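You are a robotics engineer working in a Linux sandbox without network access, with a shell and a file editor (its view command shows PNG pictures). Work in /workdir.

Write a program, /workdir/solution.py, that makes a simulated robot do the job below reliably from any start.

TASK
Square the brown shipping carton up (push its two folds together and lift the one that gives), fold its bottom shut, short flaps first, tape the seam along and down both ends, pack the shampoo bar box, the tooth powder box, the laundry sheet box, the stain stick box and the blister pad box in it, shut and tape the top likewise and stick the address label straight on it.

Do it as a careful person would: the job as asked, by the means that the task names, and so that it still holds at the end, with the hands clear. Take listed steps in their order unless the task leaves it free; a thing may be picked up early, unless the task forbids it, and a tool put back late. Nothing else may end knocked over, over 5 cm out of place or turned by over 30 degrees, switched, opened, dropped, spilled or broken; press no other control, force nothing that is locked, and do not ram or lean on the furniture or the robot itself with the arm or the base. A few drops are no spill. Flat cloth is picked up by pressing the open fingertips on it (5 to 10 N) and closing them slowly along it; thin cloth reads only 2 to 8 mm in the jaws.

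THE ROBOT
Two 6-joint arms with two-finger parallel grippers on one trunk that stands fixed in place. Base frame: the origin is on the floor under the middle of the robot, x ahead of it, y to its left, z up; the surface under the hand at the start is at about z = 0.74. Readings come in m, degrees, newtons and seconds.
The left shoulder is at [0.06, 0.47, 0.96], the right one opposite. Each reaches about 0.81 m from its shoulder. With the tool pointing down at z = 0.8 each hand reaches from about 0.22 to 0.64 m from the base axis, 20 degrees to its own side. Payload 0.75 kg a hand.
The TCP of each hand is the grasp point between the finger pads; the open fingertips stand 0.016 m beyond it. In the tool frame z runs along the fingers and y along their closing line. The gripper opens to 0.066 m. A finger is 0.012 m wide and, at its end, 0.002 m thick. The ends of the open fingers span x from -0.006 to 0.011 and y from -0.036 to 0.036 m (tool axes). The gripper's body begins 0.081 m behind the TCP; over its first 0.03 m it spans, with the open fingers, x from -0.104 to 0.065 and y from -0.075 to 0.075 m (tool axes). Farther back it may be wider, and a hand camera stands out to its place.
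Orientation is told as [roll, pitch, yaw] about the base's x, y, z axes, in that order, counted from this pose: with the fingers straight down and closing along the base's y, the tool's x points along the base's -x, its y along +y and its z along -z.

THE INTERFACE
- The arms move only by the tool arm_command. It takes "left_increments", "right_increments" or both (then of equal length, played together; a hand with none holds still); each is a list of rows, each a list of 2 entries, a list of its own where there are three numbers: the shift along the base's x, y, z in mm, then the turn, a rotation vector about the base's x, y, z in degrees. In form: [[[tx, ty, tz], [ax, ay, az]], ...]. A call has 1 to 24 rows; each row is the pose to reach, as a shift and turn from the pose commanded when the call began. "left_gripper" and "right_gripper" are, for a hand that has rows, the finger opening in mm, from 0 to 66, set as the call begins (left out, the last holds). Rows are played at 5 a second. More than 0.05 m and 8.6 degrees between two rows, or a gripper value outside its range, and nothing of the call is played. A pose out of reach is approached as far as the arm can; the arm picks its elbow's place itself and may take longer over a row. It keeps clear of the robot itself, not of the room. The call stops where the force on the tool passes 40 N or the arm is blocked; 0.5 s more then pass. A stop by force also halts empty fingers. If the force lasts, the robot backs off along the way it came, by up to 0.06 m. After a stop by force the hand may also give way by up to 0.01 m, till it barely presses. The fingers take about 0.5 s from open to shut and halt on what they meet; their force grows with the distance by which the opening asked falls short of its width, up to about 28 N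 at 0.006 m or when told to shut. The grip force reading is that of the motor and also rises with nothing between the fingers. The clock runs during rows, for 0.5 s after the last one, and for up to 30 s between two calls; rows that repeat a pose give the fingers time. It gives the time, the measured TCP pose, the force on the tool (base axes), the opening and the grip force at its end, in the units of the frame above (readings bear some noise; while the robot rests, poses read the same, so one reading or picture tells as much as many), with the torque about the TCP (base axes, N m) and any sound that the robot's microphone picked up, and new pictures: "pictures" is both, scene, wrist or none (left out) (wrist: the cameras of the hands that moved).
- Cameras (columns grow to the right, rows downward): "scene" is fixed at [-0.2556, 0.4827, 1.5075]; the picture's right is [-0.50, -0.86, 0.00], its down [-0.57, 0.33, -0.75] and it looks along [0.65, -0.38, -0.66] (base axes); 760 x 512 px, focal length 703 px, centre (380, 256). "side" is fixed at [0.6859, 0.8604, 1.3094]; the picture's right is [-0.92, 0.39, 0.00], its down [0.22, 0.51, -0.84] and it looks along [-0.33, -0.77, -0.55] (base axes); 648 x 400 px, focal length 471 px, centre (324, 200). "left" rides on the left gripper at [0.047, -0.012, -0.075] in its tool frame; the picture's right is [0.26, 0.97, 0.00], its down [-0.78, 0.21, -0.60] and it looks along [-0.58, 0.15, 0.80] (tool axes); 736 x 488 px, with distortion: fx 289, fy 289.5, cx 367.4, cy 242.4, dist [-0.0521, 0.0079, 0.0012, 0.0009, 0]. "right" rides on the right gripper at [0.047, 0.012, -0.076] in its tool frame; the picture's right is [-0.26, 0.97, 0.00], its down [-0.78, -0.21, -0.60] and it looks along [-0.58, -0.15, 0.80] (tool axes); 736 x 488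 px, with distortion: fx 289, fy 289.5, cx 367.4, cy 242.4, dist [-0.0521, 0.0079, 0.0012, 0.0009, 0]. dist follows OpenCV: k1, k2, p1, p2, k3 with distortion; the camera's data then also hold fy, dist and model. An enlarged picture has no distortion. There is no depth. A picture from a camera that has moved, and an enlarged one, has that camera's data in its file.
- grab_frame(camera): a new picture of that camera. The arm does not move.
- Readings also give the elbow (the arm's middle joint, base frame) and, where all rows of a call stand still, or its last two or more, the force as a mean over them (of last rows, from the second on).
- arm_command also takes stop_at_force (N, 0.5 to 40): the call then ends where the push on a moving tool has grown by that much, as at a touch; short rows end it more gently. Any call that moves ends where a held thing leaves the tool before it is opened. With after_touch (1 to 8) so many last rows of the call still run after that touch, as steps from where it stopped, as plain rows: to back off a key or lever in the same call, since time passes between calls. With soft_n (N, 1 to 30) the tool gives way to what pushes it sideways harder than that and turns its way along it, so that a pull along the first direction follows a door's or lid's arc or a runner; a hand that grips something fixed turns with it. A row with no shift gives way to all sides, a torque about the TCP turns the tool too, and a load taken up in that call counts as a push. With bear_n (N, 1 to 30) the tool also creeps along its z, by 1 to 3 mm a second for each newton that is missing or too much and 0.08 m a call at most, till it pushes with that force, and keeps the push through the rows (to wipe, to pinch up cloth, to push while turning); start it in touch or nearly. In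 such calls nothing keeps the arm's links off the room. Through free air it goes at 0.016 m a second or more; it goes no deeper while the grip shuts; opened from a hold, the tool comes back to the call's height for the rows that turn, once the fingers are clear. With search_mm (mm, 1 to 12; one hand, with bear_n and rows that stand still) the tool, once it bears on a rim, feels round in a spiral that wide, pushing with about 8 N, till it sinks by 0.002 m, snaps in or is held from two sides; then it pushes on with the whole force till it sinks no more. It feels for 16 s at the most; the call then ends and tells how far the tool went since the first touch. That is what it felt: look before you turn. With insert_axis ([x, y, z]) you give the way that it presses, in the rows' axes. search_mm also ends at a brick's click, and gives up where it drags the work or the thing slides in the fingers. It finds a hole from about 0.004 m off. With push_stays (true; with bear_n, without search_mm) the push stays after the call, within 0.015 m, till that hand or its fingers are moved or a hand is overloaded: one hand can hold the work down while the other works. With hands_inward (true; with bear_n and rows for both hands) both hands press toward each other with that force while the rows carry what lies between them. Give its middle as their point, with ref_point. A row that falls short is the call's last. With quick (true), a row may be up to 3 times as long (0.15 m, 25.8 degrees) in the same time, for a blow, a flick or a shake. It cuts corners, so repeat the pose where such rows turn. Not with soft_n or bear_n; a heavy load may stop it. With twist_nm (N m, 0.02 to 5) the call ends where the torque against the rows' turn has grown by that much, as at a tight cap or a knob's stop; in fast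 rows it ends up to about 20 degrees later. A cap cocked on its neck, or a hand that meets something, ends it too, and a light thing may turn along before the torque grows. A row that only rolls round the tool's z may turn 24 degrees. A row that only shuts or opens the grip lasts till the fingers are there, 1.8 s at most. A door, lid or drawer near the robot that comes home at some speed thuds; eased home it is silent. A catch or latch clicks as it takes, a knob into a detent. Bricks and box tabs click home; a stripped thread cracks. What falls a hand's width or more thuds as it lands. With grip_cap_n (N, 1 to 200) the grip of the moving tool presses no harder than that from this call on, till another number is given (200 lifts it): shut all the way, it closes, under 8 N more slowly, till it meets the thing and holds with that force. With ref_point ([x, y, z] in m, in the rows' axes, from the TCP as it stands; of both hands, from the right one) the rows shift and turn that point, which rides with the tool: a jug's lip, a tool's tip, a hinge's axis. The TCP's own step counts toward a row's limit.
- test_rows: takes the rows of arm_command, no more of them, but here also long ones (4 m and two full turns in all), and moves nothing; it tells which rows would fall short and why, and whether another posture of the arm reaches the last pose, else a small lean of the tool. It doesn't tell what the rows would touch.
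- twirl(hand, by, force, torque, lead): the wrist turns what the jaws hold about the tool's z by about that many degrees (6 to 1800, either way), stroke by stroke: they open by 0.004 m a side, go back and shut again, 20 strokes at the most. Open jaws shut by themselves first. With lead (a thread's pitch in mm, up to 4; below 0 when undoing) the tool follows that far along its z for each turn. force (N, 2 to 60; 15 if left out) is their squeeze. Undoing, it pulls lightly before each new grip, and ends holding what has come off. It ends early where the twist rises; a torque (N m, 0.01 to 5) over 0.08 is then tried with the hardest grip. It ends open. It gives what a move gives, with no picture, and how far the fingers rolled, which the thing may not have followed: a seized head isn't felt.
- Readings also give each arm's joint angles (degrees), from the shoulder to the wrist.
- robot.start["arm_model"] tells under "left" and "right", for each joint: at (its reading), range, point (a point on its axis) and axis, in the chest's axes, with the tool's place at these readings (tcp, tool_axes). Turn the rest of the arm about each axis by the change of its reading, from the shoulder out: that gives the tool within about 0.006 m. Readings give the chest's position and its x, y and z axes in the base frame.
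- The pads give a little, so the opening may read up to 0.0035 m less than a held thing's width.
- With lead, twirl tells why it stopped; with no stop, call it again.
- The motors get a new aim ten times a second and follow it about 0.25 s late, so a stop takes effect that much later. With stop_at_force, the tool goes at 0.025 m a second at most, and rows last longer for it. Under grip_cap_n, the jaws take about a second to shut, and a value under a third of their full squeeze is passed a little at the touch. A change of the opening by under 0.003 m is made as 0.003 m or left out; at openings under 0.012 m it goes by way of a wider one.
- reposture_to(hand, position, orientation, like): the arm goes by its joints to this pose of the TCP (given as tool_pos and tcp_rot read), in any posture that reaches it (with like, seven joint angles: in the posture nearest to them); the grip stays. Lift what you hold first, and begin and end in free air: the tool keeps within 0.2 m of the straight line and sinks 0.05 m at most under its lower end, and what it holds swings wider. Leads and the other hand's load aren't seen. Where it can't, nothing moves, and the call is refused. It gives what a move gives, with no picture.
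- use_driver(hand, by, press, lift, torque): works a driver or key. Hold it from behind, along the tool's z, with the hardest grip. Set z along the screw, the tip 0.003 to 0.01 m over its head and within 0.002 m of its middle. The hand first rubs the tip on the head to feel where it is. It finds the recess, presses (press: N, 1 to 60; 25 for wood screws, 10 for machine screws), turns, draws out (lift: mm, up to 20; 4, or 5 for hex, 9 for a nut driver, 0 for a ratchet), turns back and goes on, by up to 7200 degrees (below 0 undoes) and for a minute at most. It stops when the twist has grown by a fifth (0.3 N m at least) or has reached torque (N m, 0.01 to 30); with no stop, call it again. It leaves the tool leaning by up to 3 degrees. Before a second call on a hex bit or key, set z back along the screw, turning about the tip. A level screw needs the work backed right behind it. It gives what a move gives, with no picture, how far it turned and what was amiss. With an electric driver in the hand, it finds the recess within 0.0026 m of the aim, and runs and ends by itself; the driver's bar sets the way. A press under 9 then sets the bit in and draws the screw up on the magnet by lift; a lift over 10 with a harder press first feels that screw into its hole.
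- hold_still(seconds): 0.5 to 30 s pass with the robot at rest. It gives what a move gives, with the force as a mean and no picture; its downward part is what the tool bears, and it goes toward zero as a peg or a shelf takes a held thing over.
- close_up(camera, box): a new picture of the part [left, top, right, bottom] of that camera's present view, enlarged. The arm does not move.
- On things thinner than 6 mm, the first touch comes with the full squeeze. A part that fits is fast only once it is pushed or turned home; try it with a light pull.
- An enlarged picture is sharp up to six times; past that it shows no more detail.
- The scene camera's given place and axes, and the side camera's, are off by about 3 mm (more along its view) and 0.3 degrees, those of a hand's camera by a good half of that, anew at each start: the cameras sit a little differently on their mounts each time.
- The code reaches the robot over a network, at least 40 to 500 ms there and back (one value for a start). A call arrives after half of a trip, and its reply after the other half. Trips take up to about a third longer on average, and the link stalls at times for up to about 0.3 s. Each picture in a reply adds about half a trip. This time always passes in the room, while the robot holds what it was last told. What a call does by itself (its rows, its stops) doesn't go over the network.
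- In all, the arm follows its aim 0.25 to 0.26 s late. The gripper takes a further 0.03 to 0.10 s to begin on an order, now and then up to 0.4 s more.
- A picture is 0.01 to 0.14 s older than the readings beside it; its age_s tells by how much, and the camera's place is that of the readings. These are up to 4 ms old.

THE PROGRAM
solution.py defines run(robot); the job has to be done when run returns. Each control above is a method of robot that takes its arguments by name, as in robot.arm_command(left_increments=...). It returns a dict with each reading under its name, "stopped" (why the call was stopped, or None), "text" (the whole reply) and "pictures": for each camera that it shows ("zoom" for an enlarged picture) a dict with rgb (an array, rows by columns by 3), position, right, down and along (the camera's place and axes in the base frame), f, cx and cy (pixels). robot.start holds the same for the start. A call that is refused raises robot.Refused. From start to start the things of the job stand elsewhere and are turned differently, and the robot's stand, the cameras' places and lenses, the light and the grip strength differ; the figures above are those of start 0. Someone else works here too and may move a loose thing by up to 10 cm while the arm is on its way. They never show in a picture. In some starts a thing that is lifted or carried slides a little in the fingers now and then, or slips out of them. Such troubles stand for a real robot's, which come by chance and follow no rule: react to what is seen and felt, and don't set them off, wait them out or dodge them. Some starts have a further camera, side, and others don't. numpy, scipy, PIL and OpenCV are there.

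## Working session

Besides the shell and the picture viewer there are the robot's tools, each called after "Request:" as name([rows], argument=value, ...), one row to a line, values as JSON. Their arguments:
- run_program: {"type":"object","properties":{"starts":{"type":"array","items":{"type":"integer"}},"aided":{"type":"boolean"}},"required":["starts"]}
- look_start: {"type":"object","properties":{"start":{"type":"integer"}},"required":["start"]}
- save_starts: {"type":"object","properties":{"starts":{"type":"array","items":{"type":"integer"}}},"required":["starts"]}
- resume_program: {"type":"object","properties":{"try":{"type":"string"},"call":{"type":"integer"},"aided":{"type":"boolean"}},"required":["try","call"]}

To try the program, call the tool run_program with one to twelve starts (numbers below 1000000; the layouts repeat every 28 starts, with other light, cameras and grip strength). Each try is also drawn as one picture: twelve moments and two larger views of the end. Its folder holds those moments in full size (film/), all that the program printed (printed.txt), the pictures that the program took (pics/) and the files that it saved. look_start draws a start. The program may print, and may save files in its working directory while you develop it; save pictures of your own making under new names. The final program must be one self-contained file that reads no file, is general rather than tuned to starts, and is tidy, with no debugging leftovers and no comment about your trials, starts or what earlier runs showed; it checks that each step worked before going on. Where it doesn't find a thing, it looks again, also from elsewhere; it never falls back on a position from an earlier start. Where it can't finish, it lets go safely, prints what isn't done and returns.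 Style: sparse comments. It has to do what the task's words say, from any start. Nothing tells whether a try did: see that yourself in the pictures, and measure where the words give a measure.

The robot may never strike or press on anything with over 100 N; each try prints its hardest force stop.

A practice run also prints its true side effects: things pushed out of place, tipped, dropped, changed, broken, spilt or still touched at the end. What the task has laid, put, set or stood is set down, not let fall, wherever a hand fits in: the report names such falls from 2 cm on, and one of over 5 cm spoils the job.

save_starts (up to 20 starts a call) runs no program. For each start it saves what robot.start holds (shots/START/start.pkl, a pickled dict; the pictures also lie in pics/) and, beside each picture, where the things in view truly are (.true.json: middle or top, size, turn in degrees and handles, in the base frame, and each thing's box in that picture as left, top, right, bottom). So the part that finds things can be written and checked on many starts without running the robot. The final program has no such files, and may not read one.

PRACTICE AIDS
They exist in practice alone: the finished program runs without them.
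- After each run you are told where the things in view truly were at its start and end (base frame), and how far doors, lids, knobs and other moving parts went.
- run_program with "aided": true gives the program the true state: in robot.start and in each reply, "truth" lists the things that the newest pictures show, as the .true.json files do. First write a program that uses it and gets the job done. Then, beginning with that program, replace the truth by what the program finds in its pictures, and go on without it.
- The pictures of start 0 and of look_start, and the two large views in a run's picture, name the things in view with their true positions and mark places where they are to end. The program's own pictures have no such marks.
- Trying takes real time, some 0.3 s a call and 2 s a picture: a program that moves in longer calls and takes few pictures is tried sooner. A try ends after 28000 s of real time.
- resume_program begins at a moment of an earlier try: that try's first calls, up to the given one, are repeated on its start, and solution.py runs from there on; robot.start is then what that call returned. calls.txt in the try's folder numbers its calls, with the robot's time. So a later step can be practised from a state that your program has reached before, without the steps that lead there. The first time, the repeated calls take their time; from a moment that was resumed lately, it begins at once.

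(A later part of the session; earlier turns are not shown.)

Request:
run_program(starts=[31,36,39,40,42,43,44,45,46,48,50,51], aided=true)

```text
start 31: the program ran to its end; ended at 1260 s after 737 calls; force stops 0; side effects: none; picture: runs/065_start31/film.png
truly, at the start (base frame, m): brown shipping carton middle [0.453, 0.055, 0.742], turned -90.0 degrees; shampoo bar box middle [0.35, 0.233, 0.757], turned -109.0 degrees; brown shipping carton inside top [0.408, 0.055, 0.828], turned -90.0 degrees; tooth powder box middle [0.528, 0.409, 0.758], turned -146.0 degrees; laundry sheet box middle [0.355, 0.424, 0.755], turned -59.0 degrees; stain stick box middle [0.682, 0.288, 0.756], turned -68.0 degrees; blister pad box middle [0.678, 0.176, 0.753], turned -123.0 degrees; address label middle [0.563, -0.48, 0.815], turned -90.0 degrees; brown shipping carton back bottom flap middle [0.359, -0.115, 0.752], turned to 0.0 degrees (shut 90.0, open 0.0); brown shipping carton left bottom flap middle [0.363, 0.09, 0.749], turned to 0.0 degrees (shut 90.0, open 0.0); brown shipping carton right bottom flap middle [0.363, -0.15, 0.745], turned to -0.0 degrees (shut 90.0, open 0.0); brown shipping carton left wall middle [0.453, 0.09, 0.749], turned to 2.0 degrees (shut 90.0, open 0.0); brown shipping carton front bottom flap middle [0.359, 0.055, 0.742], turned to 0.0 degrees (shut 90.0, open 0.0); brown shipping carton back wall middle [0.453, -0.115, 0.752], turned to 178.0 degrees (shut 90.0, open 0.0); brown shipping carton left top flap middle [0.543, 0.09, 0.749], turned to 0.0 degrees (shut 90.0, open 0.0); brown shipping carton right wall middle [0.453, -0.15, 0.745], turned to 2.0 degrees (shut 90.0, open 0.0)
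truly, at the end (base frame, m): brown shipping carton middle [0.469, 0.03, 0.792], turned -85.0 degrees; laundry sheet box middle [0.378, 0.022, 0.795], turned -63.0 degrees; address label middle [0.342, 0.017, 0.845], turned 4.0 degrees; brown shipping carton right top flap middle [0.389, -0.056, 0.839], turned to 89.9 degrees (shut 90.0, open 0.0); brown shipping carton left top flap middle [0.376, 0.101, 0.839], turned to 89.9 degrees (shut 90.0, open 0.0); brown shipping carton left wall middle [0.373, 0.144, 0.792], turned to 89.9 degrees (shut 90.0, open 0.0); brown shipping carton right wall middle [0.392, -0.099, 0.792], turned to 89.9 degrees (shut 90.0, open 0.0); red tape gun middle [0.469, -0.345, 0.769], turned 10.0 degrees; brown shipping carton back top flap middle [0.339, 0.019, 0.843], turned to 90.2 degrees (shut 90.0, open 0.0); brown shipping carton front top flap middle [0.426, 0.026, 0.843], turned to 90.2 degrees (shut 90.0, open 0.0); brown shipping carton back wall middle [0.296, 0.016, 0.792], turned to 90.1 degrees (shut 90.0, open 0.0); brown shipping carton back bottom flap middle [0.339, 0.019, 0.742], turned to 90.0 degrees (shut 90.0, open 0.0); brown shipping carton front bottom flap middle [0.426, 0.026, 0.742], turned to 90.0 degrees (shut 90.0, open 0.0); label feeder middle [0.589, -0.48, 0.777], turned -90.0 degrees
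truly, parts that move: brown shipping carton back bottom flap turns from 90 (shut) to 0 (open) degrees: 0 at the start, -7.9 to 90.3 on the way, 90 at the end; brown shipping carton left bottom flap turns from 90 (shut) to 0 (open) degrees: 0 at the start, 0 to 103.8 on the way, 89.7 at the end; brown shipping carton right bottom flap turns from 90 (shut) to 0 (open) degrees: -0 at the start, -0 to 106.7 on the way, 89.7 at the end; brown shipping carton left wall turns from 90 (shut) to 0 (open) degrees: 2 at the start, 2 to 135 on the way, 89.9 at the end; brown shipping carton front bottom flap turns from 90 (shut) to 0 (open) degrees: 0 at the start, -3.6 to 90.3 on the way, 90 at the end; brown shipping carton back wall turns from 90 (shut) to 0 (open) degrees: 178 at the start, 45 to 178 on the way, 90.1 at the end; brown shipping carton left top flap turns from 90 (shut) to 0 (open) degrees: 0 at the start, 0 to 107.1 on the way, 89.9 at the end; brown shipping carton right wall turns from 90 (shut) to 0 (open) degrees: 2 at the start, 2 to 135 on the way, 89.9 at the end

start 36: the program ran to its end; ended at 1123 s after 688 calls; force stops 0; side effects: none; picture: runs/065_start36/film.png
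truly, at the start (base frame, m): brown shipping carton middle [0.444, 0.15, 0.742], turned -113.0 degrees; shampoo bar box middle [0.274, 0.347, 0.757], turned -158.0 degrees; brown shipping carton inside top [0.403, 0.167, 0.828], turned -113.0 degrees; tooth powder box middle [0.365, 0.501, 0.758], turned 77.0 degrees; laundry sheet box middle [0.465, 0.393, 0.755], turned -105.0 degrees; stain stick box middle [0.63, 0.135, 0.756], turned -147.0 degrees; blister pad box middle [0.568, 0.437, 0.753], turned -170.0 degrees; address label middle [0.471, -0.408, 0.815], turned -109.0 degrees; brown shipping carton back bottom flap middle [0.291, 0.03, 0.752], turned to 0.0 degrees (shut 90.0, open 0.0); brown shipping carton right bottom flap middle [0.281, -0.004, 0.745], turned to -0.0 degrees (shut 90.0, open 0.0); brown shipping carton back wall middle [0.378, -0.007, 0.752], turned to 178.0 degrees (shut 90.0, open 0.0); brown shipping carton right wall middle [0.364, -0.039, 0.745], turned to 2.0 degrees (shut 90.0, open 0.0); brown shipping carton back top flap middle [0.464, -0.043, 0.752], turned to 0.0 degrees (shut 90.0, open 0.0); brown shipping carton right top flap middle [0.447, -0.074, 0.745], turned to -0.0 degrees (shut 90.0, open 0.0); brown shipping carton front bottom flap middle [0.357, 0.186, 0.742], turned to 0.0 degrees (shut 90.0, open 0.0); brown shipping carton left bottom flap middle [0.375, 0.217, 0.749], turned to 0.0 degrees (shut 90.0, open 0.0)
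truly, at the end (base frame, m): brown shipping carton middle [0.468, 0.03, 0.792], turned -85.0 degrees; laundry sheet box middle [0.375, 0.021, 0.795], turned -63.0 degrees; address label middle [0.338, 0.021, 0.845], turned 5.0 degrees; brown shipping carton right top flap middle [0.388, -0.055, 0.839], turned to 89.9 degrees (shut 90.0, open 0.0); brown shipping carton left top flap middle [0.374, 0.102, 0.839], turned to 89.9 degrees (shut 90.0, open 0.0); brown shipping carton right wall middle [0.391, -0.098, 0.792], turned to 90.5 degrees (shut 90.0, open 0.0); brown shipping carton left wall middle [0.371, 0.145, 0.792], turned to 90.5 degrees (shut 90.0, open 0.0); red tape gun middle [0.469, -0.244, 0.769], turned -2.0 degrees; brown shipping carton back top flap middle [0.338, 0.021, 0.843], turned to 90.2 degrees (shut 90.0, open 0.0); label feeder middle [0.495, -0.417, 0.777], turned -109.0 degrees; brown shipping carton front top flap middle [0.425, 0.027, 0.843], turned to 90.2 degrees (shut 90.0, open 0.0); brown shipping carton back wall middle [0.294, 0.017, 0.792], turned to 89.5 degrees (shut 90.0, open 0.0); brown shipping carton back bottom flap middle [0.338, 0.021, 0.742], turned to 90.0 degrees (shut 90.0, open 0.0); brown shipping carton front bottom flap middle [0.425, 0.027, 0.742], turned to 90.0 degrees (shut 90.0, open 0.0)
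truly, parts that move: brown shipping carton back bottom flap turns from 90 (shut) to 0 (open) degrees: 0 at the start, -11.4 to 90.3 on the way, 90 at the end; brown shipping carton right bottom flap turns from 90 (shut) to 0 (open) degrees: -0 at the start, -0 to 107.5 on the way, 89.7 at the end; brown shipping carton back wall turns from 90 (shut) to 0 (open) degrees: 178 at the start, 45 to 178 on the way, 89.5 at the end; brown shipping carton right wall turns from 90 (shut) to 0 (open) degrees: 2 at the start, 2 to 135 on the way, 90.5 at the end; brown shipping carton back top flap turns from 90 (shut) to 0 (open) degrees: 0 at the start, -1.1 to 90.3 on the way, 90.2 at the end; brown shipping carton right top flap turns from 90 (shut) to 0 (open) degrees: -0 at the start, -0 to 106 on the way, 89.9 at the end; brown shipping carton front bottom flap turns from 90 (shut) to 0 (open) degrees: 0 at the start, -8.9 to 90.3 on the way, 90 at the end; brown shipping carton left bottom flap turns from 90 (shut) to 0 (open) degrees: 0 at the start, 0 to 103.5 on the way, 89.7 at the end

start 39: the program ran to its end; ended at 1123 s after 688 calls; force stops 0; side effects: none; picture: runs/065_start39/film.png
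truly, at the start (base frame, m): brown shipping carton middle [0.503, 0.155, 0.742], turned -90.0 degrees; shampoo bar box middle [0.362, 0.343, 0.757], turned 88.0 degrees; brown shipping carton inside top [0.458, 0.155, 0.828], turned -90.0 degrees; tooth powder box middle [0.376, 0.525, 0.758], turned -56.0 degrees; laundry sheet box middle [0.483, 0.38, 0.755], turned -88.0 degrees; stain stick box middle [0.604, 0.411, 0.756], turned 93.0 degrees; blister pad box middle [0.733, 0.414, 0.753], turned -45.0 degrees; address label middle [0.613, -0.38, 0.815], turned -90.0 degrees; brown shipping carton back bottom flap middle [0.409, -0.015, 0.752], turned to 0.0 degrees (shut 90.0, open 0.0); brown shipping carton right bottom flap middle [0.413, -0.05, 0.745], turned to -0.0 degrees (shut 90.0, open 0.0); brown shipping carton left bottom flap middle [0.413, 0.19, 0.749], turned to 0.0 degrees (shut 90.0, open 0.0); brown shipping carton front bottom flap middle [0.409, 0.155, 0.742], turned to 0.0 degrees (shut 90.0, open 0.0); brown shipping carton back wall middle [0.503, -0.015, 0.752], turned to 178.0 degrees (shut 90.0, open 0.0); brown shipping carton right wall middle [0.503, -0.05, 0.745], turned to 2.0 degrees (shut 90.0, open 0.0); brown shipping carton left wall middle [0.503, 0.19, 0.749], turned to 2.0 degrees (shut 90.0, open 0.0); brown shipping carton back top flap middle [0.597, -0.015, 0.752], turned to 0.0 degrees (shut 90.0, open 0.0)
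truly, at the end (base frame, m): brown shipping carton middle [0.461, 0.024, 0.792], turned -91.0 degrees; laundry sheet box middle [0.369, 0.025, 0.795], turned -69.0 degrees; address label middle [0.336, 0.031, 0.845], turned -1.0 degrees; brown shipping carton right top flap middle [0.374, -0.053, 0.839], turned to 90.0 degrees (shut 90.0, open 0.0); brown shipping carton left top flap middle [0.375, 0.104, 0.839], turned to 90.0 degrees (shut 90.0, open 0.0); brown shipping carton right wall middle [0.373, -0.096, 0.792], turned to 90.3 degrees (shut 90.0, open 0.0); brown shipping carton left wall middle [0.376, 0.148, 0.792], turned to 90.3 degrees (shut 90.0, open 0.0); brown shipping carton back top flap middle [0.331, 0.027, 0.843], turned to 90.2 degrees (shut 90.0, open 0.0); red tape gun middle [0.516, -0.245, 0.769], turned 8.0 degrees; brown shipping carton front top flap middle [0.418, 0.025, 0.843], turned to 90.2 degrees (shut 90.0, open 0.0); brown shipping carton back wall middle [0.287, 0.027, 0.792], turned to 89.7 degrees (shut 90.0, open 0.0); brown shipping carton back bottom flap middle [0.331, 0.027, 0.742], turned to 90.0 degrees (shut 90.0, open 0.0); brown shipping carton front bottom flap middle [0.418, 0.025, 0.742], turned to 90.0 degrees (shut 90.0, open 0.0); label feeder middle [0.639, -0.38, 0.777], turned -90.0 degrees
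truly, parts that move: brown shipping carton back bottom flap turns from 90 (shut) to 0 (open) degrees: 0 at the start, -9.7 to 90.3 on the way, 90 at the end; brown shipping carton right bottom flap turns from 90 (shut) to 0 (open) degrees: -0 at the start, -0 to 106 on the way, 89.7 at the end; brown shipping carton left bottom flap turns from 90 (shut) to 0 (open) degrees: 0 at the start, 0 to 103.9 on the way, 89.7 at the end; brown shipping carton front bottom flap turns from 90 (shut) to 0 (open) degrees: 0 at the start, -3.8 to 90.3 on the way, 90 at the end; brown shipping carton back wall turns from 90 (shut) to 0 (open) degrees: 178 at the start, 45 to 178 on the way, 89.7 at the end; brown shipping carton right wall turns from 90 (shut) to 0 (open) degrees: 2 at the start, 2 to 135 on the way, 90.3 at the end; brown shipping carton left wall turns from 90 (shut) to 0 (open) degrees: 2 at the start, 2 to 135 on the way, 90.3 at the end; brown shipping carton back top flap turns from 90 (shut) to 0 (open) degrees: 0 at the start, -1.2 to 90.3 on the way, 90.2 at the end

start 40: the program ran to its end; ended at 1103 s after 751 calls; force stops 0; side effects: none; picture: runs/065_start40/film.png
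truly, at the start (base frame, m): brown shipping carton middle [0.463, 0.098, 0.742], turned -92.0 degrees; shampoo bar box middle [0.571, 0.346, 0.757], turned -37.0 degrees; brown shipping carton inside top [0.418, 0.1, 0.828], turned -92.0 degrees; tooth powder box middle [0.416, 0.4, 0.758], turned -170.0 degrees; laundry sheet box middle [0.71, 0.352, 0.755], turned 110.0 degrees; stain stick box middle [0.655, 0.18, 0.756], turned 49.0 degrees; blister pad box middle [0.606, 0.454, 0.753], turned -45.0 degrees; address label middle [0.613, -0.43, 0.815], turned -90.0 degrees; brown shipping carton left bottom flap middle [0.375, 0.137, 0.749], turned to 0.0 degrees (shut 90.0, open 0.0); brown shipping carton left wall middle [0.464, 0.133, 0.749], turned to 2.0 degrees (shut 90.0, open 0.0); brown shipping carton front bottom flap middle [0.369, 0.102, 0.742], turned to 0.0 degrees (shut 90.0, open 0.0); brown shipping carton back bottom flap middle [0.362, -0.068, 0.752], turned to 0.0 degrees (shut 90.0, open 0.0); brown shipping carton left top flap middle [0.554, 0.129, 0.749], turned to 0.0 degrees (shut 90.0, open 0.0); brown shipping carton back wall middle [0.456, -0.072, 0.752], turned to 178.0 degrees (shut 90.0, open 0.0); brown shipping carton front top flap middle [0.557, 0.094, 0.742], turned to 0.0 degrees (shut 90.0, open 0.0); brown shipping carton back top flap middle [0.55, -0.076, 0.752], turned to 0.0 degrees (shut 90.0, open 0.0)
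truly, at the end (base frame, m): brown shipping carton middle [0.454, 0.028, 0.792], turned -88.0 degrees; laundry sheet box middle [0.349, 0.056, 0.796], turned -66.0 degrees; address label middle [0.326, 0.027, 0.845], turned 2.0 degrees; brown shipping carton right top flap middle [0.369, -0.053, 0.839], turned to 90.0 degrees (shut 90.0, open 0.0); brown shipping carton left top flap middle [0.365, 0.105, 0.839], turned to 90.0 degrees (shut 90.0, open 0.0); brown shipping carton right wall middle [0.37, -0.096, 0.792], turned to 90.0 degrees (shut 90.0, open 0.0); brown shipping carton left wall middle [0.364, 0.148, 0.792], turned to 90.0 degrees (shut 90.0, open 0.0); brown shipping carton back top flap middle [0.324, 0.025, 0.843], turned to 90.2 degrees (shut 90.0, open 0.0); red tape gun middle [0.523, -0.291, 0.769], turned 10.0 degrees; brown shipping carton front top flap middle [0.411, 0.027, 0.843], turned to 90.2 degrees (shut 90.0, open 0.0); brown shipping carton back wall middle [0.28, 0.024, 0.792], turned to 90.0 degrees (shut 90.0, open 0.0); brown shipping carton back bottom flap middle [0.324, 0.025, 0.742], turned to 90.0 degrees (shut 90.0, open 0.0); brown shipping carton front bottom flap middle [0.411, 0.027, 0.742], turned to 90.0 degrees (shut 90.0, open 0.0); label feeder middle [0.639, -0.43, 0.777], turned -90.0 degrees
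truly, parts that move: brown shipping carton left bottom flap turns from 90 (shut) to 0 (open) degrees: 0 at the start, 0 to 104.6 on the way, 89.7 at the end; brown shipping carton left wall turns from 90 (shut) to 0 (open) degrees: 2 at the start, 2 to 135 on the way, 90 at the end; brown shipping carton front bottom flap turns from 90 (shut) to 0 (open) degrees: 0 at the start, -3.5 to 90.3 on the way, 90 at the end; brown shipping carton back bottom flap turns from 90 (shut) to 0 (open) degrees: 0 at the start, -9.2 to 90.3 on the way, 90 at the end; brown shipping carton left top flap turns from 90 (shut) to 0 (open) degrees: 0 at the start, 0 to 107.8 on the way, 90 at the end; brown shipping carton back wall turns from 90 (shut) to 0 (open) degrees: 178 at the start, 45 to 178 on the way, 90 at the end; brown shipping carton front top flap turns from 90 (shut) to 0 (open) degrees: 0 at the start, -0.6 to 90.3 on the way, 90.2 at the end; brown shipping carton back top flap turns from 90 (shut) to 0 (open) degrees: 0 at the start, -1.6 to 90.3 on the way, 90.2 at the end

start 42: the program ran to its end; ended at 1094 s after 762 calls; force stops 0; side effects: none; picture: runs/065_start42/film.png
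truly, at the start (base frame, m): brown shipping carton middle [0.371, 0.06, 0.742], turned -94.0 degrees; shampoo bar box middle [0.429, 0.24, 0.757], turned 29.0 degrees; brown shipping carton inside top [0.326, 0.063, 0.828], turned -94.0 degrees; tooth powder box middle [0.243, 0.387, 0.758], turned -123.0 degrees; laundry sheet box middle [0.6, 0.073, 0.755], turned -116.0 degrees; stain stick box middle [0.423, 0.42, 0.756], turned 128.0 degrees; blister pad box middle [0.577, 0.256, 0.753], turned 100.0 degrees; address label middle [0.499, -0.502, 0.815], turned -112.0 degrees; brown shipping carton back wall middle [0.36, -0.109, 0.752], turned to 178.0 degrees (shut 90.0, open 0.0); brown shipping carton back bottom flap middle [0.266, -0.103, 0.752], turned to 0.0 degrees (shut 90.0, open 0.0); brown shipping carton back top flap middle [0.453, -0.115, 0.752], turned to 0.0 degrees (shut 90.0, open 0.0); brown shipping carton left wall middle [0.373, 0.096, 0.749], turned to 2.0 degrees (shut 90.0, open 0.0); brown shipping carton front bottom flap middle [0.277, 0.066, 0.742], turned to 0.0 degrees (shut 90.0, open 0.0); brown shipping carton left bottom flap middle [0.283, 0.101, 0.749], turned to 0.0 degrees (shut 90.0, open 0.0); brown shipping carton front top flap middle [0.464, 0.055, 0.742], turned to 0.0 degrees (shut 90.0, open 0.0); brown shipping carton left top flap middle [0.463, 0.09, 0.749], turned to 0.0 degrees (shut 90.0, open 0.0)
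truly, at the end (base frame, m): brown shipping carton middle [0.459, 0.023, 0.792], turned -88.0 degrees; address label middle [0.327, 0.028, 0.845], turned 2.0 degrees; red tape gun middle [0.379, -0.309, 0.769], turned 18.0 degrees; brown shipping carton right top flap middle [0.375, -0.058, 0.839], turned to 90.0 degrees (shut 90.0, open 0.0); brown shipping carton left top flap middle [0.369, 0.099, 0.839], turned to 90.0 degrees (shut 90.0, open 0.0); brown shipping carton right wall middle [0.376, -0.101, 0.792], turned to 90.3 degrees (shut 90.0, open 0.0); brown shipping carton left wall middle [0.368, 0.143, 0.792], turned to 90.3 degrees (shut 90.0, open 0.0); brown shipping carton back top flap middle [0.328, 0.02, 0.843], turned to 90.2 degrees (shut 90.0, open 0.0); brown shipping carton left bottom flap middle [0.369, 0.099, 0.745], turned to 89.7 degrees (shut 90.0, open 0.0); brown shipping carton front top flap middle [0.416, 0.022, 0.843], turned to 90.2 degrees (shut 90.0, open 0.0); brown shipping carton back wall middle [0.285, 0.019, 0.792], turned to 89.7 degrees (shut 90.0, open 0.0); brown shipping carton back bottom flap middle [0.328, 0.02, 0.742], turned to 90.0 degrees (shut 90.0, open 0.0); label feeder middle [0.523, -0.512, 0.777], turned -112.0 degrees
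truly, parts that move: brown shipping carton back wall turns from 90 (shut) to 0 (open) degrees: 178 at the start, 45 to 178 on the way, 89.7 at the end; brown shipping carton back bottom flap turns from 90 (shut) to 0 (open) degrees: 0 at the start, -9 to 90.3 on the way, 90 at the end; brown shipping carton back top flap turns from 90 (shut) to 0 (open) degrees: 0 at the start, -1.1 to 90.3 on the way, 90.2 at the end; brown shipping carton left wall turns from 90 (shut) to 0 (open) degrees: 2 at the start, 2 to 135 on the way, 90.3 at the end; brown shipping carton front bottom flap turns from 90 (shut) to 0 (open) degrees: 0 at the start, -6.1 to 90.3 on the way, 90 at the end; brown shipping carton left bottom flap turns from 90 (shut) to 0 (open) degrees: 0 at the start, 0 to 99 on the way, 89.7 at the end; brown shipping carton front top flap turns from 90 (shut) to 0 (open) degrees: 0 at the start, 0 to 90.3 on the way, 90.2 at the end; brown shipping carton left top flap turns from 90 (shut) to 0 (open) degrees: 0 at the start, 0 to 107.3 on the way, 90 at the end

start 43: the program ran to its end; ended at 1185 s after 760 calls; force stops 0; side effects: none; picture: runs/065_start43/film.png
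truly, at the start (base frame, m): brown shipping carton middle [0.436, 0.22, 0.742], turned -89.0 degrees; shampoo bar box middle [0.632, 0.487, 0.757], turned -11.0 degrees; brown shipping carton inside top [0.392, 0.219, 0.828], turned -89.0 degrees; tooth powder box middle [0.495, 0.569, 0.758], turned 104.0 degrees; laundry sheet box middle [0.376, 0.466, 0.755], turned 158.0 degrees; stain stick box middle [0.647, 0.147, 0.756], turned 90.0 degrees; blister pad box middle [0.704, 0.355, 0.753], turned 129.0 degrees; address label middle [0.682, -0.309, 0.815], turned -81.0 degrees; brown shipping carton back bottom flap middle [0.345, 0.048, 0.752], turned to 0.0 degrees (shut 90.0, open 0.0); brown shipping carton back wall middle [0.439, 0.05, 0.752], turned to 178.0 degrees (shut 90.0, open 0.0); brown shipping carton front bottom flap middle [0.342, 0.218, 0.742], turned to 0.0 degrees (shut 90.0, open 0.0); red tape gun middle [0.465, -0.184, 0.769], turned 7.0 degrees; brown shipping carton back top flap middle [0.533, 0.051, 0.752], turned to 0.0 degrees (shut 90.0, open 0.0); brown shipping carton left bottom flap middle [0.346, 0.254, 0.749], turned to 0.0 degrees (shut 90.0, open 0.0); brown shipping carton left wall middle [0.436, 0.255, 0.749], turned to 2.0 degrees (shut 90.0, open 0.0); brown shipping carton left top flap middle [0.526, 0.256, 0.749], turned to 0.0 degrees (shut 90.0, open 0.0)
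truly, at the end (base frame, m): brown shipping carton middle [0.477, 0.073, 0.792], turned -91.0 degrees; laundry sheet box middle [0.388, 0.073, 0.795], turned -68.0 degrees; address label middle [0.34, 0.031, 0.845], turned 8.0 degrees; brown shipping carton left top flap middle [0.389, 0.156, 0.839], turned to 90.0 degrees (shut 90.0, open 0.0); brown shipping carton left wall middle [0.391, 0.199, 0.792], turned to 92.0 degrees (shut 90.0, open 0.0); brown shipping carton back top flap middle [0.346, 0.081, 0.843], turned to 90.2 degrees (shut 90.0, open 0.0); red tape gun middle [0.462, -0.185, 0.769], turned 5.0 degrees; brown shipping carton right wall middle [0.388, -0.044, 0.792], turned to 92.0 degrees (shut 90.0, open 0.0); brown shipping carton right top flap middle [0.391, -0.001, 0.839], turned to 90.0 degrees (shut 90.0, open 0.0); brown shipping carton front top flap middle [0.434, 0.074, 0.843], turned to 90.2 degrees (shut 90.0, open 0.0); brown shipping carton back wall middle [0.303, 0.081, 0.792], turned to 88.0 degrees (shut 90.0, open 0.0); brown shipping carton back bottom flap middle [0.346, 0.081, 0.742], turned to 90.0 degrees (shut 90.0, open 0.0)
truly, parts that move: brown shipping carton back bottom flap turns from 90 (shut) to 0 (open) degrees: 0 at the start, -8.1 to 90.3 on the way, 90 at the end; brown shipping carton back wall turns from 90 (shut) to 0 (open) degrees: 178 at the start, 45 to 178 on the way, 88 at the end; brown shipping carton front bottom flap turns from 90 (shut) to 0 (open) degrees: 0 at the start, -3 to 90.3 on the way, 90 at the end; brown shipping carton back top flap turns from 90 (shut) to 0 (open) degrees: 0 at the start, -1.3 to 90.3 on the way, 90.2 at the end; brown shipping carton left bottom flap turns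 from 90 (shut) to 0 (open) degrees: 0 at the start, 0 to 104.9 on the way, 89.7 at the end; brown shipping carton left wall turns from 90 (shut) to 0 (open) degrees: 2 at the start, 2 to 135 on the way, 92 at the end; brown shipping carton left top flap turns from 90 (shut) to 0 (open) degrees: 0 at the start, 0 to 104.6 on the way, 90 at the end; brown shipping carton front top flap turns from 90 (shut) to 0 (open) degrees: 0 at the start, -1.1 to 90.3 on the way, 90.2 at the end

start 44: the program ran to its end; ended at 174 s after 106 calls; force stops 0; side effects: none; picture: runs/065_start44/film.png
truly, at the start (base frame, m): brown shipping carton middle [0.388, 0.211, 0.742], turned -78.0 degrees; shampoo bar box middle [0.255, 0.381, 0.757], turned -14.0 degrees; brown shipping carton inside top [0.344, 0.202, 0.828], turned -78.0 degrees; tooth powder box middle [0.357, 0.591, 0.758], turned 81.0 degrees; laundry sheet box middle [0.485, 0.535, 0.755], turned 62.0 degrees; stain stick box middle [0.367, 0.47, 0.756], turned 58.0 degrees; blister pad box middle [0.599, 0.232, 0.753], turned 137.0 degrees; address label middle [0.472, -0.349, 0.815], turned -79.0 degrees; brown shipping carton back bottom flap middle [0.331, 0.025, 0.752], turned to 0.0 degrees (shut 90.0, open 0.0); brown shipping carton right bottom flap middle [0.342, -0.008, 0.745], turned to -0.0 degrees (shut 90.0, open 0.0); brown shipping carton back wall middle [0.423, 0.045, 0.752], turned to 178.0 degrees (shut 90.0, open 0.0); brown shipping carton front bottom flap middle [0.296, 0.191, 0.742], turned to 0.0 degrees (shut 90.0, open 0.0); brown shipping carton left bottom flap middle [0.292, 0.226, 0.749], turned to 0.0 degrees (shut 90.0, open 0.0); brown shipping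 carton back top flap middle [0.515, 0.064, 0.752], turned to 0.0 degrees (shut 90.0, open 0.0); brown shipping carton left wall middle [0.38, 0.245, 0.749], turned to 2.0 degrees (shut 90.0, open 0.0); brown shipping carton left top flap middle [0.468, 0.264, 0.749], turned to 0.0 degrees (shut 90.0, open 0.0)
truly, at the end (base frame, m): brown shipping carton middle [0.388, 0.211, 0.742], turned -78.0 degrees; shampoo bar box middle [0.255, 0.381, 0.757], turned -14.0 degrees; brown shipping carton inside top [0.344, 0.202, 0.828], turned -78.0 degrees; tooth powder box middle [0.357, 0.591, 0.758], turned 81.0 degrees; laundry sheet box middle [0.485, 0.535, 0.755], turned 62.0 degrees; stain stick box middle [0.367, 0.47, 0.756], turned 58.0 degrees; blister pad box middle [0.599, 0.232, 0.753], turned 137.0 degrees; address label middle [0.472, -0.349, 0.815], turned -79.0 degrees; brown shipping carton left bottom flap middle [0.292, 0.226, 0.749], turned to 0.0 degrees (shut 90.0, open 0.0); brown shipping carton left wall middle [0.38, 0.245, 0.749], turned to 2.0 degrees (shut 90.0, open 0.0); brown shipping carton front bottom flap middle [0.296, 0.191, 0.742], turned to 0.0 degrees (shut 90.0, open 0.0); label feeder middle [0.498, -0.344, 0.777], turned -79.0 degrees; brown shipping carton left top flap middle [0.468, 0.264, 0.749], turned to 0.0 degrees (shut 90.0, open 0.0); brown shipping carton front top flap middle [0.479, 0.23, 0.742], turned to 0.0 degrees (shut 90.0, open 0.0); red tape gun middle [0.498, -0.206, 0.769], turned 3.0 degrees; brown shipping carton back bottom flap middle [0.331, 0.025, 0.752], turned to 0.0 degrees (shut 90.0, open 0.0)
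truly, parts that move: brown shipping carton back bottom flap turns from 90 (shut) to 0 (open) degrees: 0 at the start, 0 to 0 on the way, 0 at the end; brown shipping carton right bottom flap turns from 90 (shut) to 0 (open) degrees: -0 at the start, -0 to -0 on the way, -0 at the end; brown shipping carton back wall turns from 90 (shut) to 0 (open) degrees: 178 at the start, 178 to 178 on the way, 178 at the end; brown shipping carton front bottom flap turns from 90 (shut) to 0 (open) degrees: 0 at the start, 0 to 0 on the way, 0 at the end; brown shipping carton left bottom flap turns from 90 (shut) to 0 (open) degrees: 0 at the start, 0 to 0 on the way, 0 at the end; brown shipping carton back top flap turns from 90 (shut) to 0 (open) degrees: 0 at the start, 0 to 0 on the way, 0 at the end; brown shipping carton left wall turns from 90 (shut) to 0 (open) degrees: 2 at the start, 2 to 2 on the way, 2 at the end; brown shipping carton left top flap turns from 90 (shut) to 0 (open) degrees: 0 at the start, 0 to 0 on the way, 0 at the end
Gave up: the arms were stopped: out of reach. Not done: make room; square the carton up; stand it on end; fold the bottom's short flaps; bend the bottom's long flaps in; shut the bottom; tape the bottom's first half; turn the carton; tape the bottom's second half; lay the carton over; set it upright; pack the shampoo bar box; pack the tooth powder box; pack the blister pad box; pack the stain stick box; pack the laundry sheet box; fold the top's short flaps; bend the top's long flaps in; shut the top; tape the top's first half; turn the carton; tape the top's second half; stick the label on

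start 45: the program ran to its end; ended at 242 s after 175 calls; force stops 0; side effects: none; picture: runs/065_start45/film.png
truly, at the start (base frame, m): brown shipping carton middle [0.293, 0.069, 0.742], turned -90.0 degrees; shampoo bar box middle [0.388, 0.483, 0.757], turned 154.0 degrees; brown shipping carton inside top [0.249, 0.069, 0.828], turned -90.0 degrees; tooth powder box middle [0.26, 0.483, 0.758], turned -83.0 degrees; laundry sheet box middle [0.318, 0.314, 0.755], turned -169.0 degrees; stain stick box middle [0.579, 0.354, 0.756], turned -153.0 degrees; blister pad box middle [0.564, 0.072, 0.753], turned -122.0 degrees; address label middle [0.527, -0.458, 0.815], turned -69.0 degrees; brown shipping carton back top flap middle [0.386, -0.102, 0.752], turned to 0.0 degrees (shut 90.0, open 0.0); brown shipping carton back wall middle [0.292, -0.101, 0.752], turned to 178.0 degrees (shut 90.0, open 0.0); brown shipping carton front top flap middle [0.387, 0.068, 0.742], turned to 0.0 degrees (shut 90.0, open 0.0); brown shipping carton left top flap middle [0.383, 0.103, 0.749], turned to 0.0 degrees (shut 90.0, open 0.0); brown shipping carton back bottom flap middle [0.198, -0.1, 0.752], turned to 0.0 degrees (shut 90.0, open 0.0); brown shipping carton left wall middle [0.293, 0.104, 0.749], turned to 2.0 degrees (shut 90.0, open 0.0); brown shipping carton front bottom flap middle [0.199, 0.07, 0.742], turned to 0.0 degrees (shut 90.0, open 0.0); brown shipping carton left bottom flap middle [0.203, 0.105, 0.749], turned to 0.0 degrees (shut 90.0, open 0.0)
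truly, at the end (base frame, m): brown shipping carton middle [0.322, -0.041, 0.742], turned -90.0 degrees; shampoo bar box middle [0.388, 0.483, 0.757], turned 154.0 degrees; brown shipping carton inside top [0.278, -0.041, 0.828], turned -90.0 degrees; tooth powder box middle [0.26, 0.483, 0.758], turned -83.0 degrees; laundry sheet box middle [0.318, 0.314, 0.755], turned -169.0 degrees; stain stick box middle [0.579, 0.354, 0.756], turned -153.0 degrees; blister pad box middle [0.465, 0.582, 0.753], turned -165.0 degrees; address label middle [0.527, -0.458, 0.815], turned -69.0 degrees; red tape gun middle [0.363, -0.406, 0.769], turned 27.0 degrees; brown shipping carton right bottom flap middle [0.232, -0.246, 0.745], turned to 0.0 degrees (shut 90.0, open 0.0); brown shipping carton back bottom flap middle [0.229, -0.211, 0.752], turned to 0.0 degrees (shut 90.0, open 0.0); brown shipping carton left bottom flap middle [0.233, -0.006, 0.749], turned to 0.0 degrees (shut 90.0, open 0.0); brown shipping carton back wall middle [0.322, -0.211, 0.752], turned to 178.0 degrees (shut 90.0, open 0.0); brown shipping carton left wall middle [0.322, -0.006, 0.749], turned to 2.0 degrees (shut 90.0, open 0.0); brown shipping carton front bottom flap middle [0.229, -0.041, 0.742], turned to 0.0 degrees (shut 90.0, open 0.0); brown shipping carton left top flap middle [0.412, -0.006, 0.748], turned to 0.2 degrees (shut 90.0, open 0.0)
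truly, parts that move: brown shipping carton back top flap turns from 90 (shut) to 0 (open) degrees: 0 at the start, 0 to 0 on the way, 0 at the end; brown shipping carton back wall turns from 90 (shut) to 0 (open) degrees: 178 at the start, 178 to 178 on the way, 178 at the end; brown shipping carton front top flap turns from 90 (shut) to 0 (open) degrees: 0 at the start, 0 to 0 on the way, 0 at the end; brown shipping carton left top flap turns from 90 (shut) to 0 (open) degrees: 0 at the start, 0 to 0.3 on the way, 0.2 at the end; brown shipping carton back bottom flap turns from 90 (shut) to 0 (open) degrees: 0 at the start, 0 to 0 on the way, 0 at the end; brown shipping carton left wall turns from 90 (shut) to 0 (open) degrees: 2 at the start, 2 to 2 on the way, 2 at the end; brown shipping carton front bottom flap turns from 90 (shut) to 0 (open) degrees: 0 at the start, 0 to 0 on the way, 0 at the end; brown shipping carton left bottom flap turns from 90 (shut) to 0 (open) degrees: 0 at the start, 0 to 0 on the way, 0 at the end
Gave up: the arms were stopped: out of reach. Not done: stand it on end; fold the bottom's short flaps; bend the bottom's long flaps in; shut the bottom; tape the bottom's first half; turn the carton; tape the bottom's second half; lay the carton over; set it upright; pack the shampoo bar box; pack the tooth powder box; pack the blister pad box; pack the stain stick box; pack the laundry sheet box; fold the top's short flaps; bend the top's long flaps in; shut the top; tape the top's first half; turn the carton; tape the top's second half; stick the label on

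start 46: the program ran to its end; ended at 996 s after 681 calls; force stops 0; side effects: none; picture: runs/065_start46/film.png
truly, at the start (base frame, m): brown shipping carton middle [0.384, 0.008, 0.742], turned -64.0 degrees; shampoo bar box middle [0.347, 0.304, 0.757], turned -47.0 degrees; brown shipping carton inside top [0.344, -0.012, 0.828], turned -64.0 degrees; tooth powder box middle [0.346, 0.441, 0.758], turned 129.0 degrees; laundry sheet box middle [0.486, 0.437, 0.755], turned -145.0 degrees; stain stick box middle [0.478, 0.266, 0.756], turned 171.0 degrees; blister pad box middle [0.622, 0.264, 0.753], turned -43.0 degrees; address label middle [0.552, -0.493, 0.815], turned -86.0 degrees; brown shipping carton left bottom flap middle [0.288, 0.0, 0.749], turned to 0.0 degrees (shut 90.0, open 0.0); brown shipping carton left wall middle [0.368, 0.039, 0.749], turned to 2.0 degrees (shut 90.0, open 0.0); brown shipping carton front bottom flap middle [0.3, -0.033, 0.742], turned to 0.0 degrees (shut 90.0, open 0.0); brown shipping carton left top flap middle [0.449, 0.079, 0.749], turned to 0.0 degrees (shut 90.0, open 0.0); brown shipping carton front top flap middle [0.468, 0.049, 0.742], turned to 0.0 degrees (shut 90.0, open 0.0); brown shipping carton back bottom flap middle [0.374, -0.186, 0.752], turned to 0.0 degrees (shut 90.0, open 0.0); brown shipping carton back wall middle [0.458, -0.145, 0.752], turned to 178.0 degrees (shut 90.0, open 0.0); brown shipping carton back top flap middle [0.543, -0.104, 0.752], turned to 0.0 degrees (shut 90.0, open 0.0)
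truly, at the end (base frame, m): brown shipping carton middle [0.468, 0.024, 0.792], turned -87.0 degrees; tooth powder box middle [0.417, 0.078, 0.765], turned 92.0 degrees; laundry sheet box middle [0.377, 0.012, 0.795], turned -64.0 degrees; address label middle [0.343, 0.019, 0.845], turned 4.0 degrees; brown shipping carton right top flap middle [0.386, -0.06, 0.839], turned to 89.9 degrees (shut 90.0, open 0.0); brown shipping carton right wall middle [0.389, -0.103, 0.792], turned to 89.9 degrees (shut 90.0, open 0.0); brown shipping carton left top flap middle [0.377, 0.097, 0.839], turned to 89.9 degrees (shut 90.0, open 0.0); brown shipping carton left wall middle [0.374, 0.14, 0.792], turned to 89.9 degrees (shut 90.0, open 0.0); brown shipping carton back top flap middle [0.338, 0.016, 0.843], turned to 90.2 degrees (shut 90.0, open 0.0); red tape gun middle [0.518, -0.311, 0.769], turned 9.0 degrees; brown shipping carton right bottom flap middle [0.386, -0.06, 0.745], turned to 89.7 degrees (shut 90.0, open 0.0); brown shipping carton front top flap middle [0.425, 0.021, 0.843], turned to 90.2 degrees (shut 90.0, open 0.0); brown shipping carton back wall middle [0.295, 0.013, 0.792], turned to 90.1 degrees (shut 90.0, open 0.0); brown shipping carton back bottom flap middle [0.338, 0.016, 0.742], turned to 90.0 degrees (shut 90.0, open 0.0); brown shipping carton front bottom flap middle [0.425, 0.021, 0.742], turned to 90.0 degrees (shut 90.0, open 0.0); label feeder middle [0.578, -0.491, 0.777], turned -86.0 degrees
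truly, parts that move: brown shipping carton left bottom flap turns from 90 (shut) to 0 (open) degrees: 0 at the start, 0 to 103.9 on the way, 89.7 at the end; brown shipping carton left wall turns from 90 (shut) to 0 (open) degrees: 2 at the start, 2 to 135 on the way, 89.9 at the end; brown shipping carton front bottom flap turns from 90 (shut) to 0 (open) degrees: 0 at the start, -3.8 to 90.3 on the way, 90 at the end; brown shipping carton left top flap turns from 90 (shut) to 0 (open) degrees: 0 at the start, 0 to 107.4 on the way, 89.9 at the end; brown shipping carton front top flap turns from 90 (shut) to 0 (open) degrees: 0 at the start, -0.5 to 90.3 on the way, 90.2 at the end; brown shipping carton back bottom flap turns from 90 (shut) to 0 (open) degrees: 0 at the start, -9.5 to 90.3 on the way, 90 at the end; brown shipping carton back wall turns from 90 (shut) to 0 (open) degrees: 178 at the start, 45 to 178 on the way, 90.1 at the end; brown shipping carton back top flap turns from 90 (shut) to 0 (open) degrees: 0 at the start, -1.1 to 90.3 on the way, 90.2 at the end

start 48: the program ran to its end; ended at 1065 s after 726 calls; force stops 0; side effects: none; picture: runs/065_start48/film.png
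truly, at the start (base frame, m): brown shipping carton middle [0.445, 0.155, 0.742], turned -79.0 degrees; shampoo bar box middle [0.383, 0.395, 0.757], turned 177.0 degrees; brown shipping carton inside top [0.401, 0.146, 0.828], turned -79.0 degrees; tooth powder box middle [0.276, 0.374, 0.758], turned 128.0 degrees; laundry sheet box middle [0.403, 0.503, 0.755], turned 143.0 degrees; stain stick box middle [0.683, 0.212, 0.756], turned 96.0 degrees; blister pad box middle [0.617, 0.356, 0.753], turned -146.0 degrees; address label middle [0.39, -0.39, 0.815], turned -116.0 degrees; brown shipping carton back bottom flap middle [0.386, -0.031, 0.752], turned to 0.0 degrees (shut 90.0, open 0.0); brown shipping carton front bottom flap middle [0.353, 0.136, 0.742], turned to 0.0 degrees (shut 90.0, open 0.0); brown shipping carton left bottom flap middle [0.35, 0.171, 0.749], turned to 0.0 degrees (shut 90.0, open 0.0); brown shipping carton back wall middle [0.478, -0.012, 0.752], turned to 178.0 degrees (shut 90.0, open 0.0); brown shipping carton left wall middle [0.438, 0.189, 0.749], turned to 2.0 degrees (shut 90.0, open 0.0); brown shipping carton back top flap middle [0.57, 0.007, 0.752], turned to 0.0 degrees (shut 90.0, open 0.0); brown shipping carton front top flap middle [0.537, 0.173, 0.742], turned to 0.0 degrees (shut 90.0, open 0.0); brown shipping carton left top flap middle [0.526, 0.207, 0.749], turned to 0.0 degrees (shut 90.0, open 0.0)
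truly, at the end (base frame, m): brown shipping carton middle [0.469, 0.024, 0.792], turned -87.0 degrees; laundry sheet box middle [0.375, 0.019, 0.795], turned 115.0 degrees; address label middle [0.317, 0.02, 0.845], turned 29.0 degrees; brown shipping carton right top flap middle [0.387, -0.058, 0.839], turned to 90.0 degrees (shut 90.0, open 0.0); brown shipping carton left top flap middle [0.378, 0.1, 0.839], turned to 90.0 degrees (shut 90.0, open 0.0); brown shipping carton right wall middle [0.388, -0.101, 0.792], turned to 90.5 degrees (shut 90.0, open 0.0); brown shipping carton left wall middle [0.377, 0.143, 0.792], turned to 90.5 degrees (shut 90.0, open 0.0); label feeder middle [0.414, -0.402, 0.777], turned -116.0 degrees; brown shipping carton back top flap middle [0.339, 0.02, 0.843], turned to 90.2 degrees (shut 90.0, open 0.0); red tape gun middle [0.535, -0.228, 0.769], turned -8.0 degrees; brown shipping carton front top flap middle [0.426, 0.022, 0.843], turned to 90.2 degrees (shut 90.0, open 0.0); brown shipping carton back wall middle [0.296, 0.018, 0.792], turned to 89.5 degrees (shut 90.0, open 0.0); brown shipping carton back bottom flap middle [0.339, 0.02, 0.742], turned to 90.0 degrees (shut 90.0, open 0.0); brown shipping carton front bottom flap middle [0.426, 0.022, 0.742], turned to 90.0 degrees (shut 90.0, open 0.0)
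truly, parts that move: brown shipping carton back bottom flap turns from 90 (shut) to 0 (open) degrees: 0 at the start, -8.2 to 90.3 on the way, 90 at the end; brown shipping carton front bottom flap turns from 90 (shut) to 0 (open) degrees: 0 at the start, -4 to 90.3 on the way, 90 at the end; brown shipping carton left bottom flap turns from 90 (shut) to 0 (open) degrees: 0 at the start, 0 to 102.5 on the way, 89.7 at the end; brown shipping carton back wall turns from 90 (shut) to 0 (open) degrees: 178 at the start, 45 to 178 on the way, 89.5 at the end; brown shipping carton left wall turns from 90 (shut) to 0 (open) degrees: 2 at the start, 2 to 135 on the way, 90.5 at the end; brown shipping carton back top flap turns from 90 (shut) to 0 (open) degrees: 0 at the start, -2 to 90.3 on the way, 90.2 at the end; brown shipping carton front top flap turns from 90 (shut) to 0 (open) degrees: 0 at the start, -0.1 to 90.3 on the way, 90.2 at the end; brown shipping carton left top flap turns from 90 (shut) to 0 (open) degrees: 0 at the start, 0 to 106.1 on the way, 90 at the end

start 50: the program ran to its end; ended at 1081 s after 758 calls; force stops 0; side effects: none; picture: runs/065_start50/film.png
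truly, at the start (base frame, m): brown shipping carton middle [0.402, 0.041, 0.742], turned -86.0 degrees; shampoo bar box middle [0.338, 0.303, 0.757], turned 49.0 degrees; brown shipping carton inside top [0.358, 0.038, 0.828], turned -86.0 degrees; tooth powder box middle [0.333, 0.446, 0.758], turned 85.0 degrees; laundry sheet box middle [0.433, 0.28, 0.755], turned -88.0 degrees; stain stick box middle [0.668, 0.173, 0.756], turned 108.0 degrees; blister pad box middle [0.568, 0.31, 0.753], turned -175.0 degrees; address label middle [0.563, -0.48, 0.815], turned -90.0 degrees; brown shipping carton back bottom flap middle [0.319, -0.135, 0.752], turned to 0.0 degrees (shut 90.0, open 0.0); brown shipping carton back wall middle [0.413, -0.129, 0.752], turned to 178.0 degrees (shut 90.0, open 0.0); brown shipping carton front bottom flap middle [0.309, 0.035, 0.742], turned to 0.0 degrees (shut 90.0, open 0.0); brown shipping carton left bottom flap middle [0.311, 0.07, 0.749], turned to 0.0 degrees (shut 90.0, open 0.0); brown shipping carton left wall middle [0.4, 0.076, 0.749], turned to 2.0 degrees (shut 90.0, open 0.0); brown shipping carton back top flap middle [0.507, -0.123, 0.752], turned to 0.0 degrees (shut 90.0, open 0.0); brown shipping carton front top flap middle [0.496, 0.047, 0.742], turned to 0.0 degrees (shut 90.0, open 0.0); brown shipping carton left top flap middle [0.49, 0.082, 0.749], turned to 0.0 degrees (shut 90.0, open 0.0)
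truly, at the end (base frame, m): brown shipping carton middle [0.463, 0.021, 0.792], turned -85.0 degrees; laundry sheet box middle [0.367, 0.013, 0.795], turned -62.0 degrees; address label middle [0.34, 0.015, 0.845], turned 4.0 degrees; brown shipping carton right top flap middle [0.384, -0.062, 0.839], turned to 90.0 degrees (shut 90.0, open 0.0); brown shipping carton left top flap middle [0.369, 0.095, 0.839], turned to 90.0 degrees (shut 90.0, open 0.0); brown shipping carton left wall middle [0.367, 0.138, 0.792], turned to 91.6 degrees (shut 90.0, open 0.0); brown shipping carton right wall middle [0.386, -0.105, 0.792], turned to 91.6 degrees (shut 90.0, open 0.0); red tape gun middle [0.466, -0.339, 0.769], turned 10.0 degrees; brown shipping carton back top flap middle [0.333, 0.015, 0.843], turned to 90.2 degrees (shut 90.0, open 0.0); brown shipping carton front top flap middle [0.42, 0.017, 0.843], turned to 90.2 degrees (shut 90.0, open 0.0); brown shipping carton back wall middle [0.29, 0.012, 0.792], turned to 88.4 degrees (shut 90.0, open 0.0); brown shipping carton back bottom flap middle [0.333, 0.015, 0.742], turned to 90.0 degrees (shut 90.0, open 0.0); brown shipping carton front bottom flap middle [0.42, 0.017, 0.742], turned to 90.0 degrees (shut 90.0, open 0.0); label feeder middle [0.589, -0.48, 0.777], turned -90.0 degrees
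truly, parts that move: brown shipping carton back bottom flap turns from 90 (shut) to 0 (open) degrees: 0 at the start, -8.2 to 90.3 on the way, 90 at the end; brown shipping carton back wall turns from 90 (shut) to 0 (open) degrees: 178 at the start, 45 to 178 on the way, 88.4 at the end; brown shipping carton front bottom flap turns from 90 (shut) to 0 (open) degrees: 0 at the start, -3.8 to 90.3 on the way, 90 at the end; brown shipping carton left bottom flap turns from 90 (shut) to 0 (open) degrees: 0 at the start, 0 to 107.3 on the way, 89.7 at the end; brown shipping carton left wall turns from 90 (shut) to 0 (open) degrees: 2 at the start, 2 to 135 on the way, 91.6 at the end; brown shipping carton back top flap turns from 90 (shut) to 0 (open) degrees: 0 at the start, -1.2 to 90.3 on the way, 90.2 at the end; brown shipping carton front top flap turns from 90 (shut) to 0 (open) degrees: 0 at the start, -0.3 to 90.3 on the way, 90.2 at the end; brown shipping carton left top flap turns from 90 (shut) to 0 (open) degrees: 0 at the start, 0 to 104.4 on the way, 90 at the end

start 51: the program ran to its end; ended at 1033 s after 731 calls; force stops 0; side effects: none; picture: runs/065_start51/film.png
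truly, at the start (base frame, m): brown shipping carton middle [0.492, 0.143, 0.742], turned -91.0 degrees; shampoo bar box middle [0.3, 0.195, 0.757], turned -110.0 degrees; brown shipping carton inside top [0.448, 0.144, 0.828], turned -91.0 degrees; tooth powder box middle [0.34, 0.46, 0.758], turned -67.0 degrees; laundry sheet box middle [0.441, 0.515, 0.755], turned 105.0 degrees; stain stick box middle [0.642, 0.31, 0.756], turned 14.0 degrees; blister pad box middle [0.385, 0.314, 0.753], turned 166.0 degrees; address label middle [0.431, -0.468, 0.815], turned -82.0 degrees; brown shipping carton left bottom flap middle [0.403, 0.18, 0.749], turned to 0.0 degrees (shut 90.0, open 0.0); brown shipping carton left wall middle [0.493, 0.178, 0.749], turned to 2.0 degrees (shut 90.0, open 0.0); brown shipping carton front bottom flap middle [0.398, 0.145, 0.742], turned to 0.0 degrees (shut 90.0, open 0.0); brown shipping carton back bottom flap middle [0.395, -0.025, 0.752], turned to 0.0 degrees (shut 90.0, open 0.0); brown shipping carton left top flap middle [0.583, 0.176, 0.749], turned to 0.0 degrees (shut 90.0, open 0.0); brown shipping carton back wall middle [0.488, -0.027, 0.752], turned to 178.0 degrees (shut 90.0, open 0.0); brown shipping carton front top flap middle [0.586, 0.141, 0.742], turned to 0.0 degrees (shut 90.0, open 0.0); brown shipping carton back top flap middle [0.582, -0.029, 0.752], turned to 0.0 degrees (shut 90.0, open 0.0)
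truly, at the end (base frame, m): brown shipping carton middle [0.466, 0.027, 0.792], turned -89.0 degrees; laundry sheet box middle [0.37, 0.022, 0.795], turned 113.0 degrees; address label middle [0.34, 0.027, 0.845], turned 1.0 degrees; brown shipping carton right top flap middle [0.381, -0.053, 0.839], turned to 90.0 degrees (shut 90.0, open 0.0); brown shipping carton left top flap middle [0.377, 0.104, 0.839], turned to 90.0 degrees (shut 90.0, open 0.0); brown shipping carton left wall middle [0.376, 0.147, 0.792], turned to 90.2 degrees (shut 90.0, open 0.0); brown shipping carton right wall middle [0.382, -0.096, 0.792], turned to 90.2 degrees (shut 90.0, open 0.0); red tape gun middle [0.44, -0.288, 0.769], turned -3.0 degrees; brown shipping carton back top flap middle [0.335, 0.025, 0.843], turned to 90.2 degrees (shut 90.0, open 0.0); brown shipping carton front top flap middle [0.422, 0.026, 0.843], turned to 90.2 degrees (shut 90.0, open 0.0); label feeder middle [0.457, -0.465, 0.777], turned -82.0 degrees; brown shipping carton back wall middle [0.292, 0.024, 0.792], turned to 89.8 degrees (shut 90.0, open 0.0); brown shipping carton back bottom flap middle [0.335, 0.025, 0.742], turned to 90.0 degrees (shut 90.0, open 0.0); brown shipping carton front bottom flap middle [0.422, 0.026, 0.742], turned to 90.0 degrees (shut 90.0, open 0.0)
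truly, parts that move: brown shipping carton left bottom flap turns from 90 (shut) to 0 (open) degrees: 0 at the start, 0 to 104.2 on the way, 89.7 at the end; brown shipping carton left wall turns from 90 (shut) to 0 (open) degrees: 2 at the start, 2 to 135 on the way, 90.2 at the end; brown shipping carton front bottom flap turns from 90 (shut) to 0 (open) degrees: 0 at the start, -3.3 to 90.3 on the way, 90 at the end; brown shipping carton back bottom flap turns from 90 (shut) to 0 (open) degrees: 0 at the start, -8.2 to 90.3 on the way, 90 at the end; brown shipping carton left top flap turns from 90 (shut) to 0 (open) degrees: 0 at the start, 0 to 106.6 on the way, 90 at the end; brown shipping carton back wall turns from 90 (shut) to 0 (open) degrees: 178 at the start, 45 to 178 on the way, 89.8 at the end; brown shipping carton front top flap turns from 90 (shut) to 0 (open) degrees: 0 at the start, -0.2 to 90.3 on the way, 90.2 at the end; brown shipping carton back top flap turns from 90 (shut) to 0 (open) degrees: 0 at the start, -1.2 to 90.3 on the way, 90.2 at the end
```

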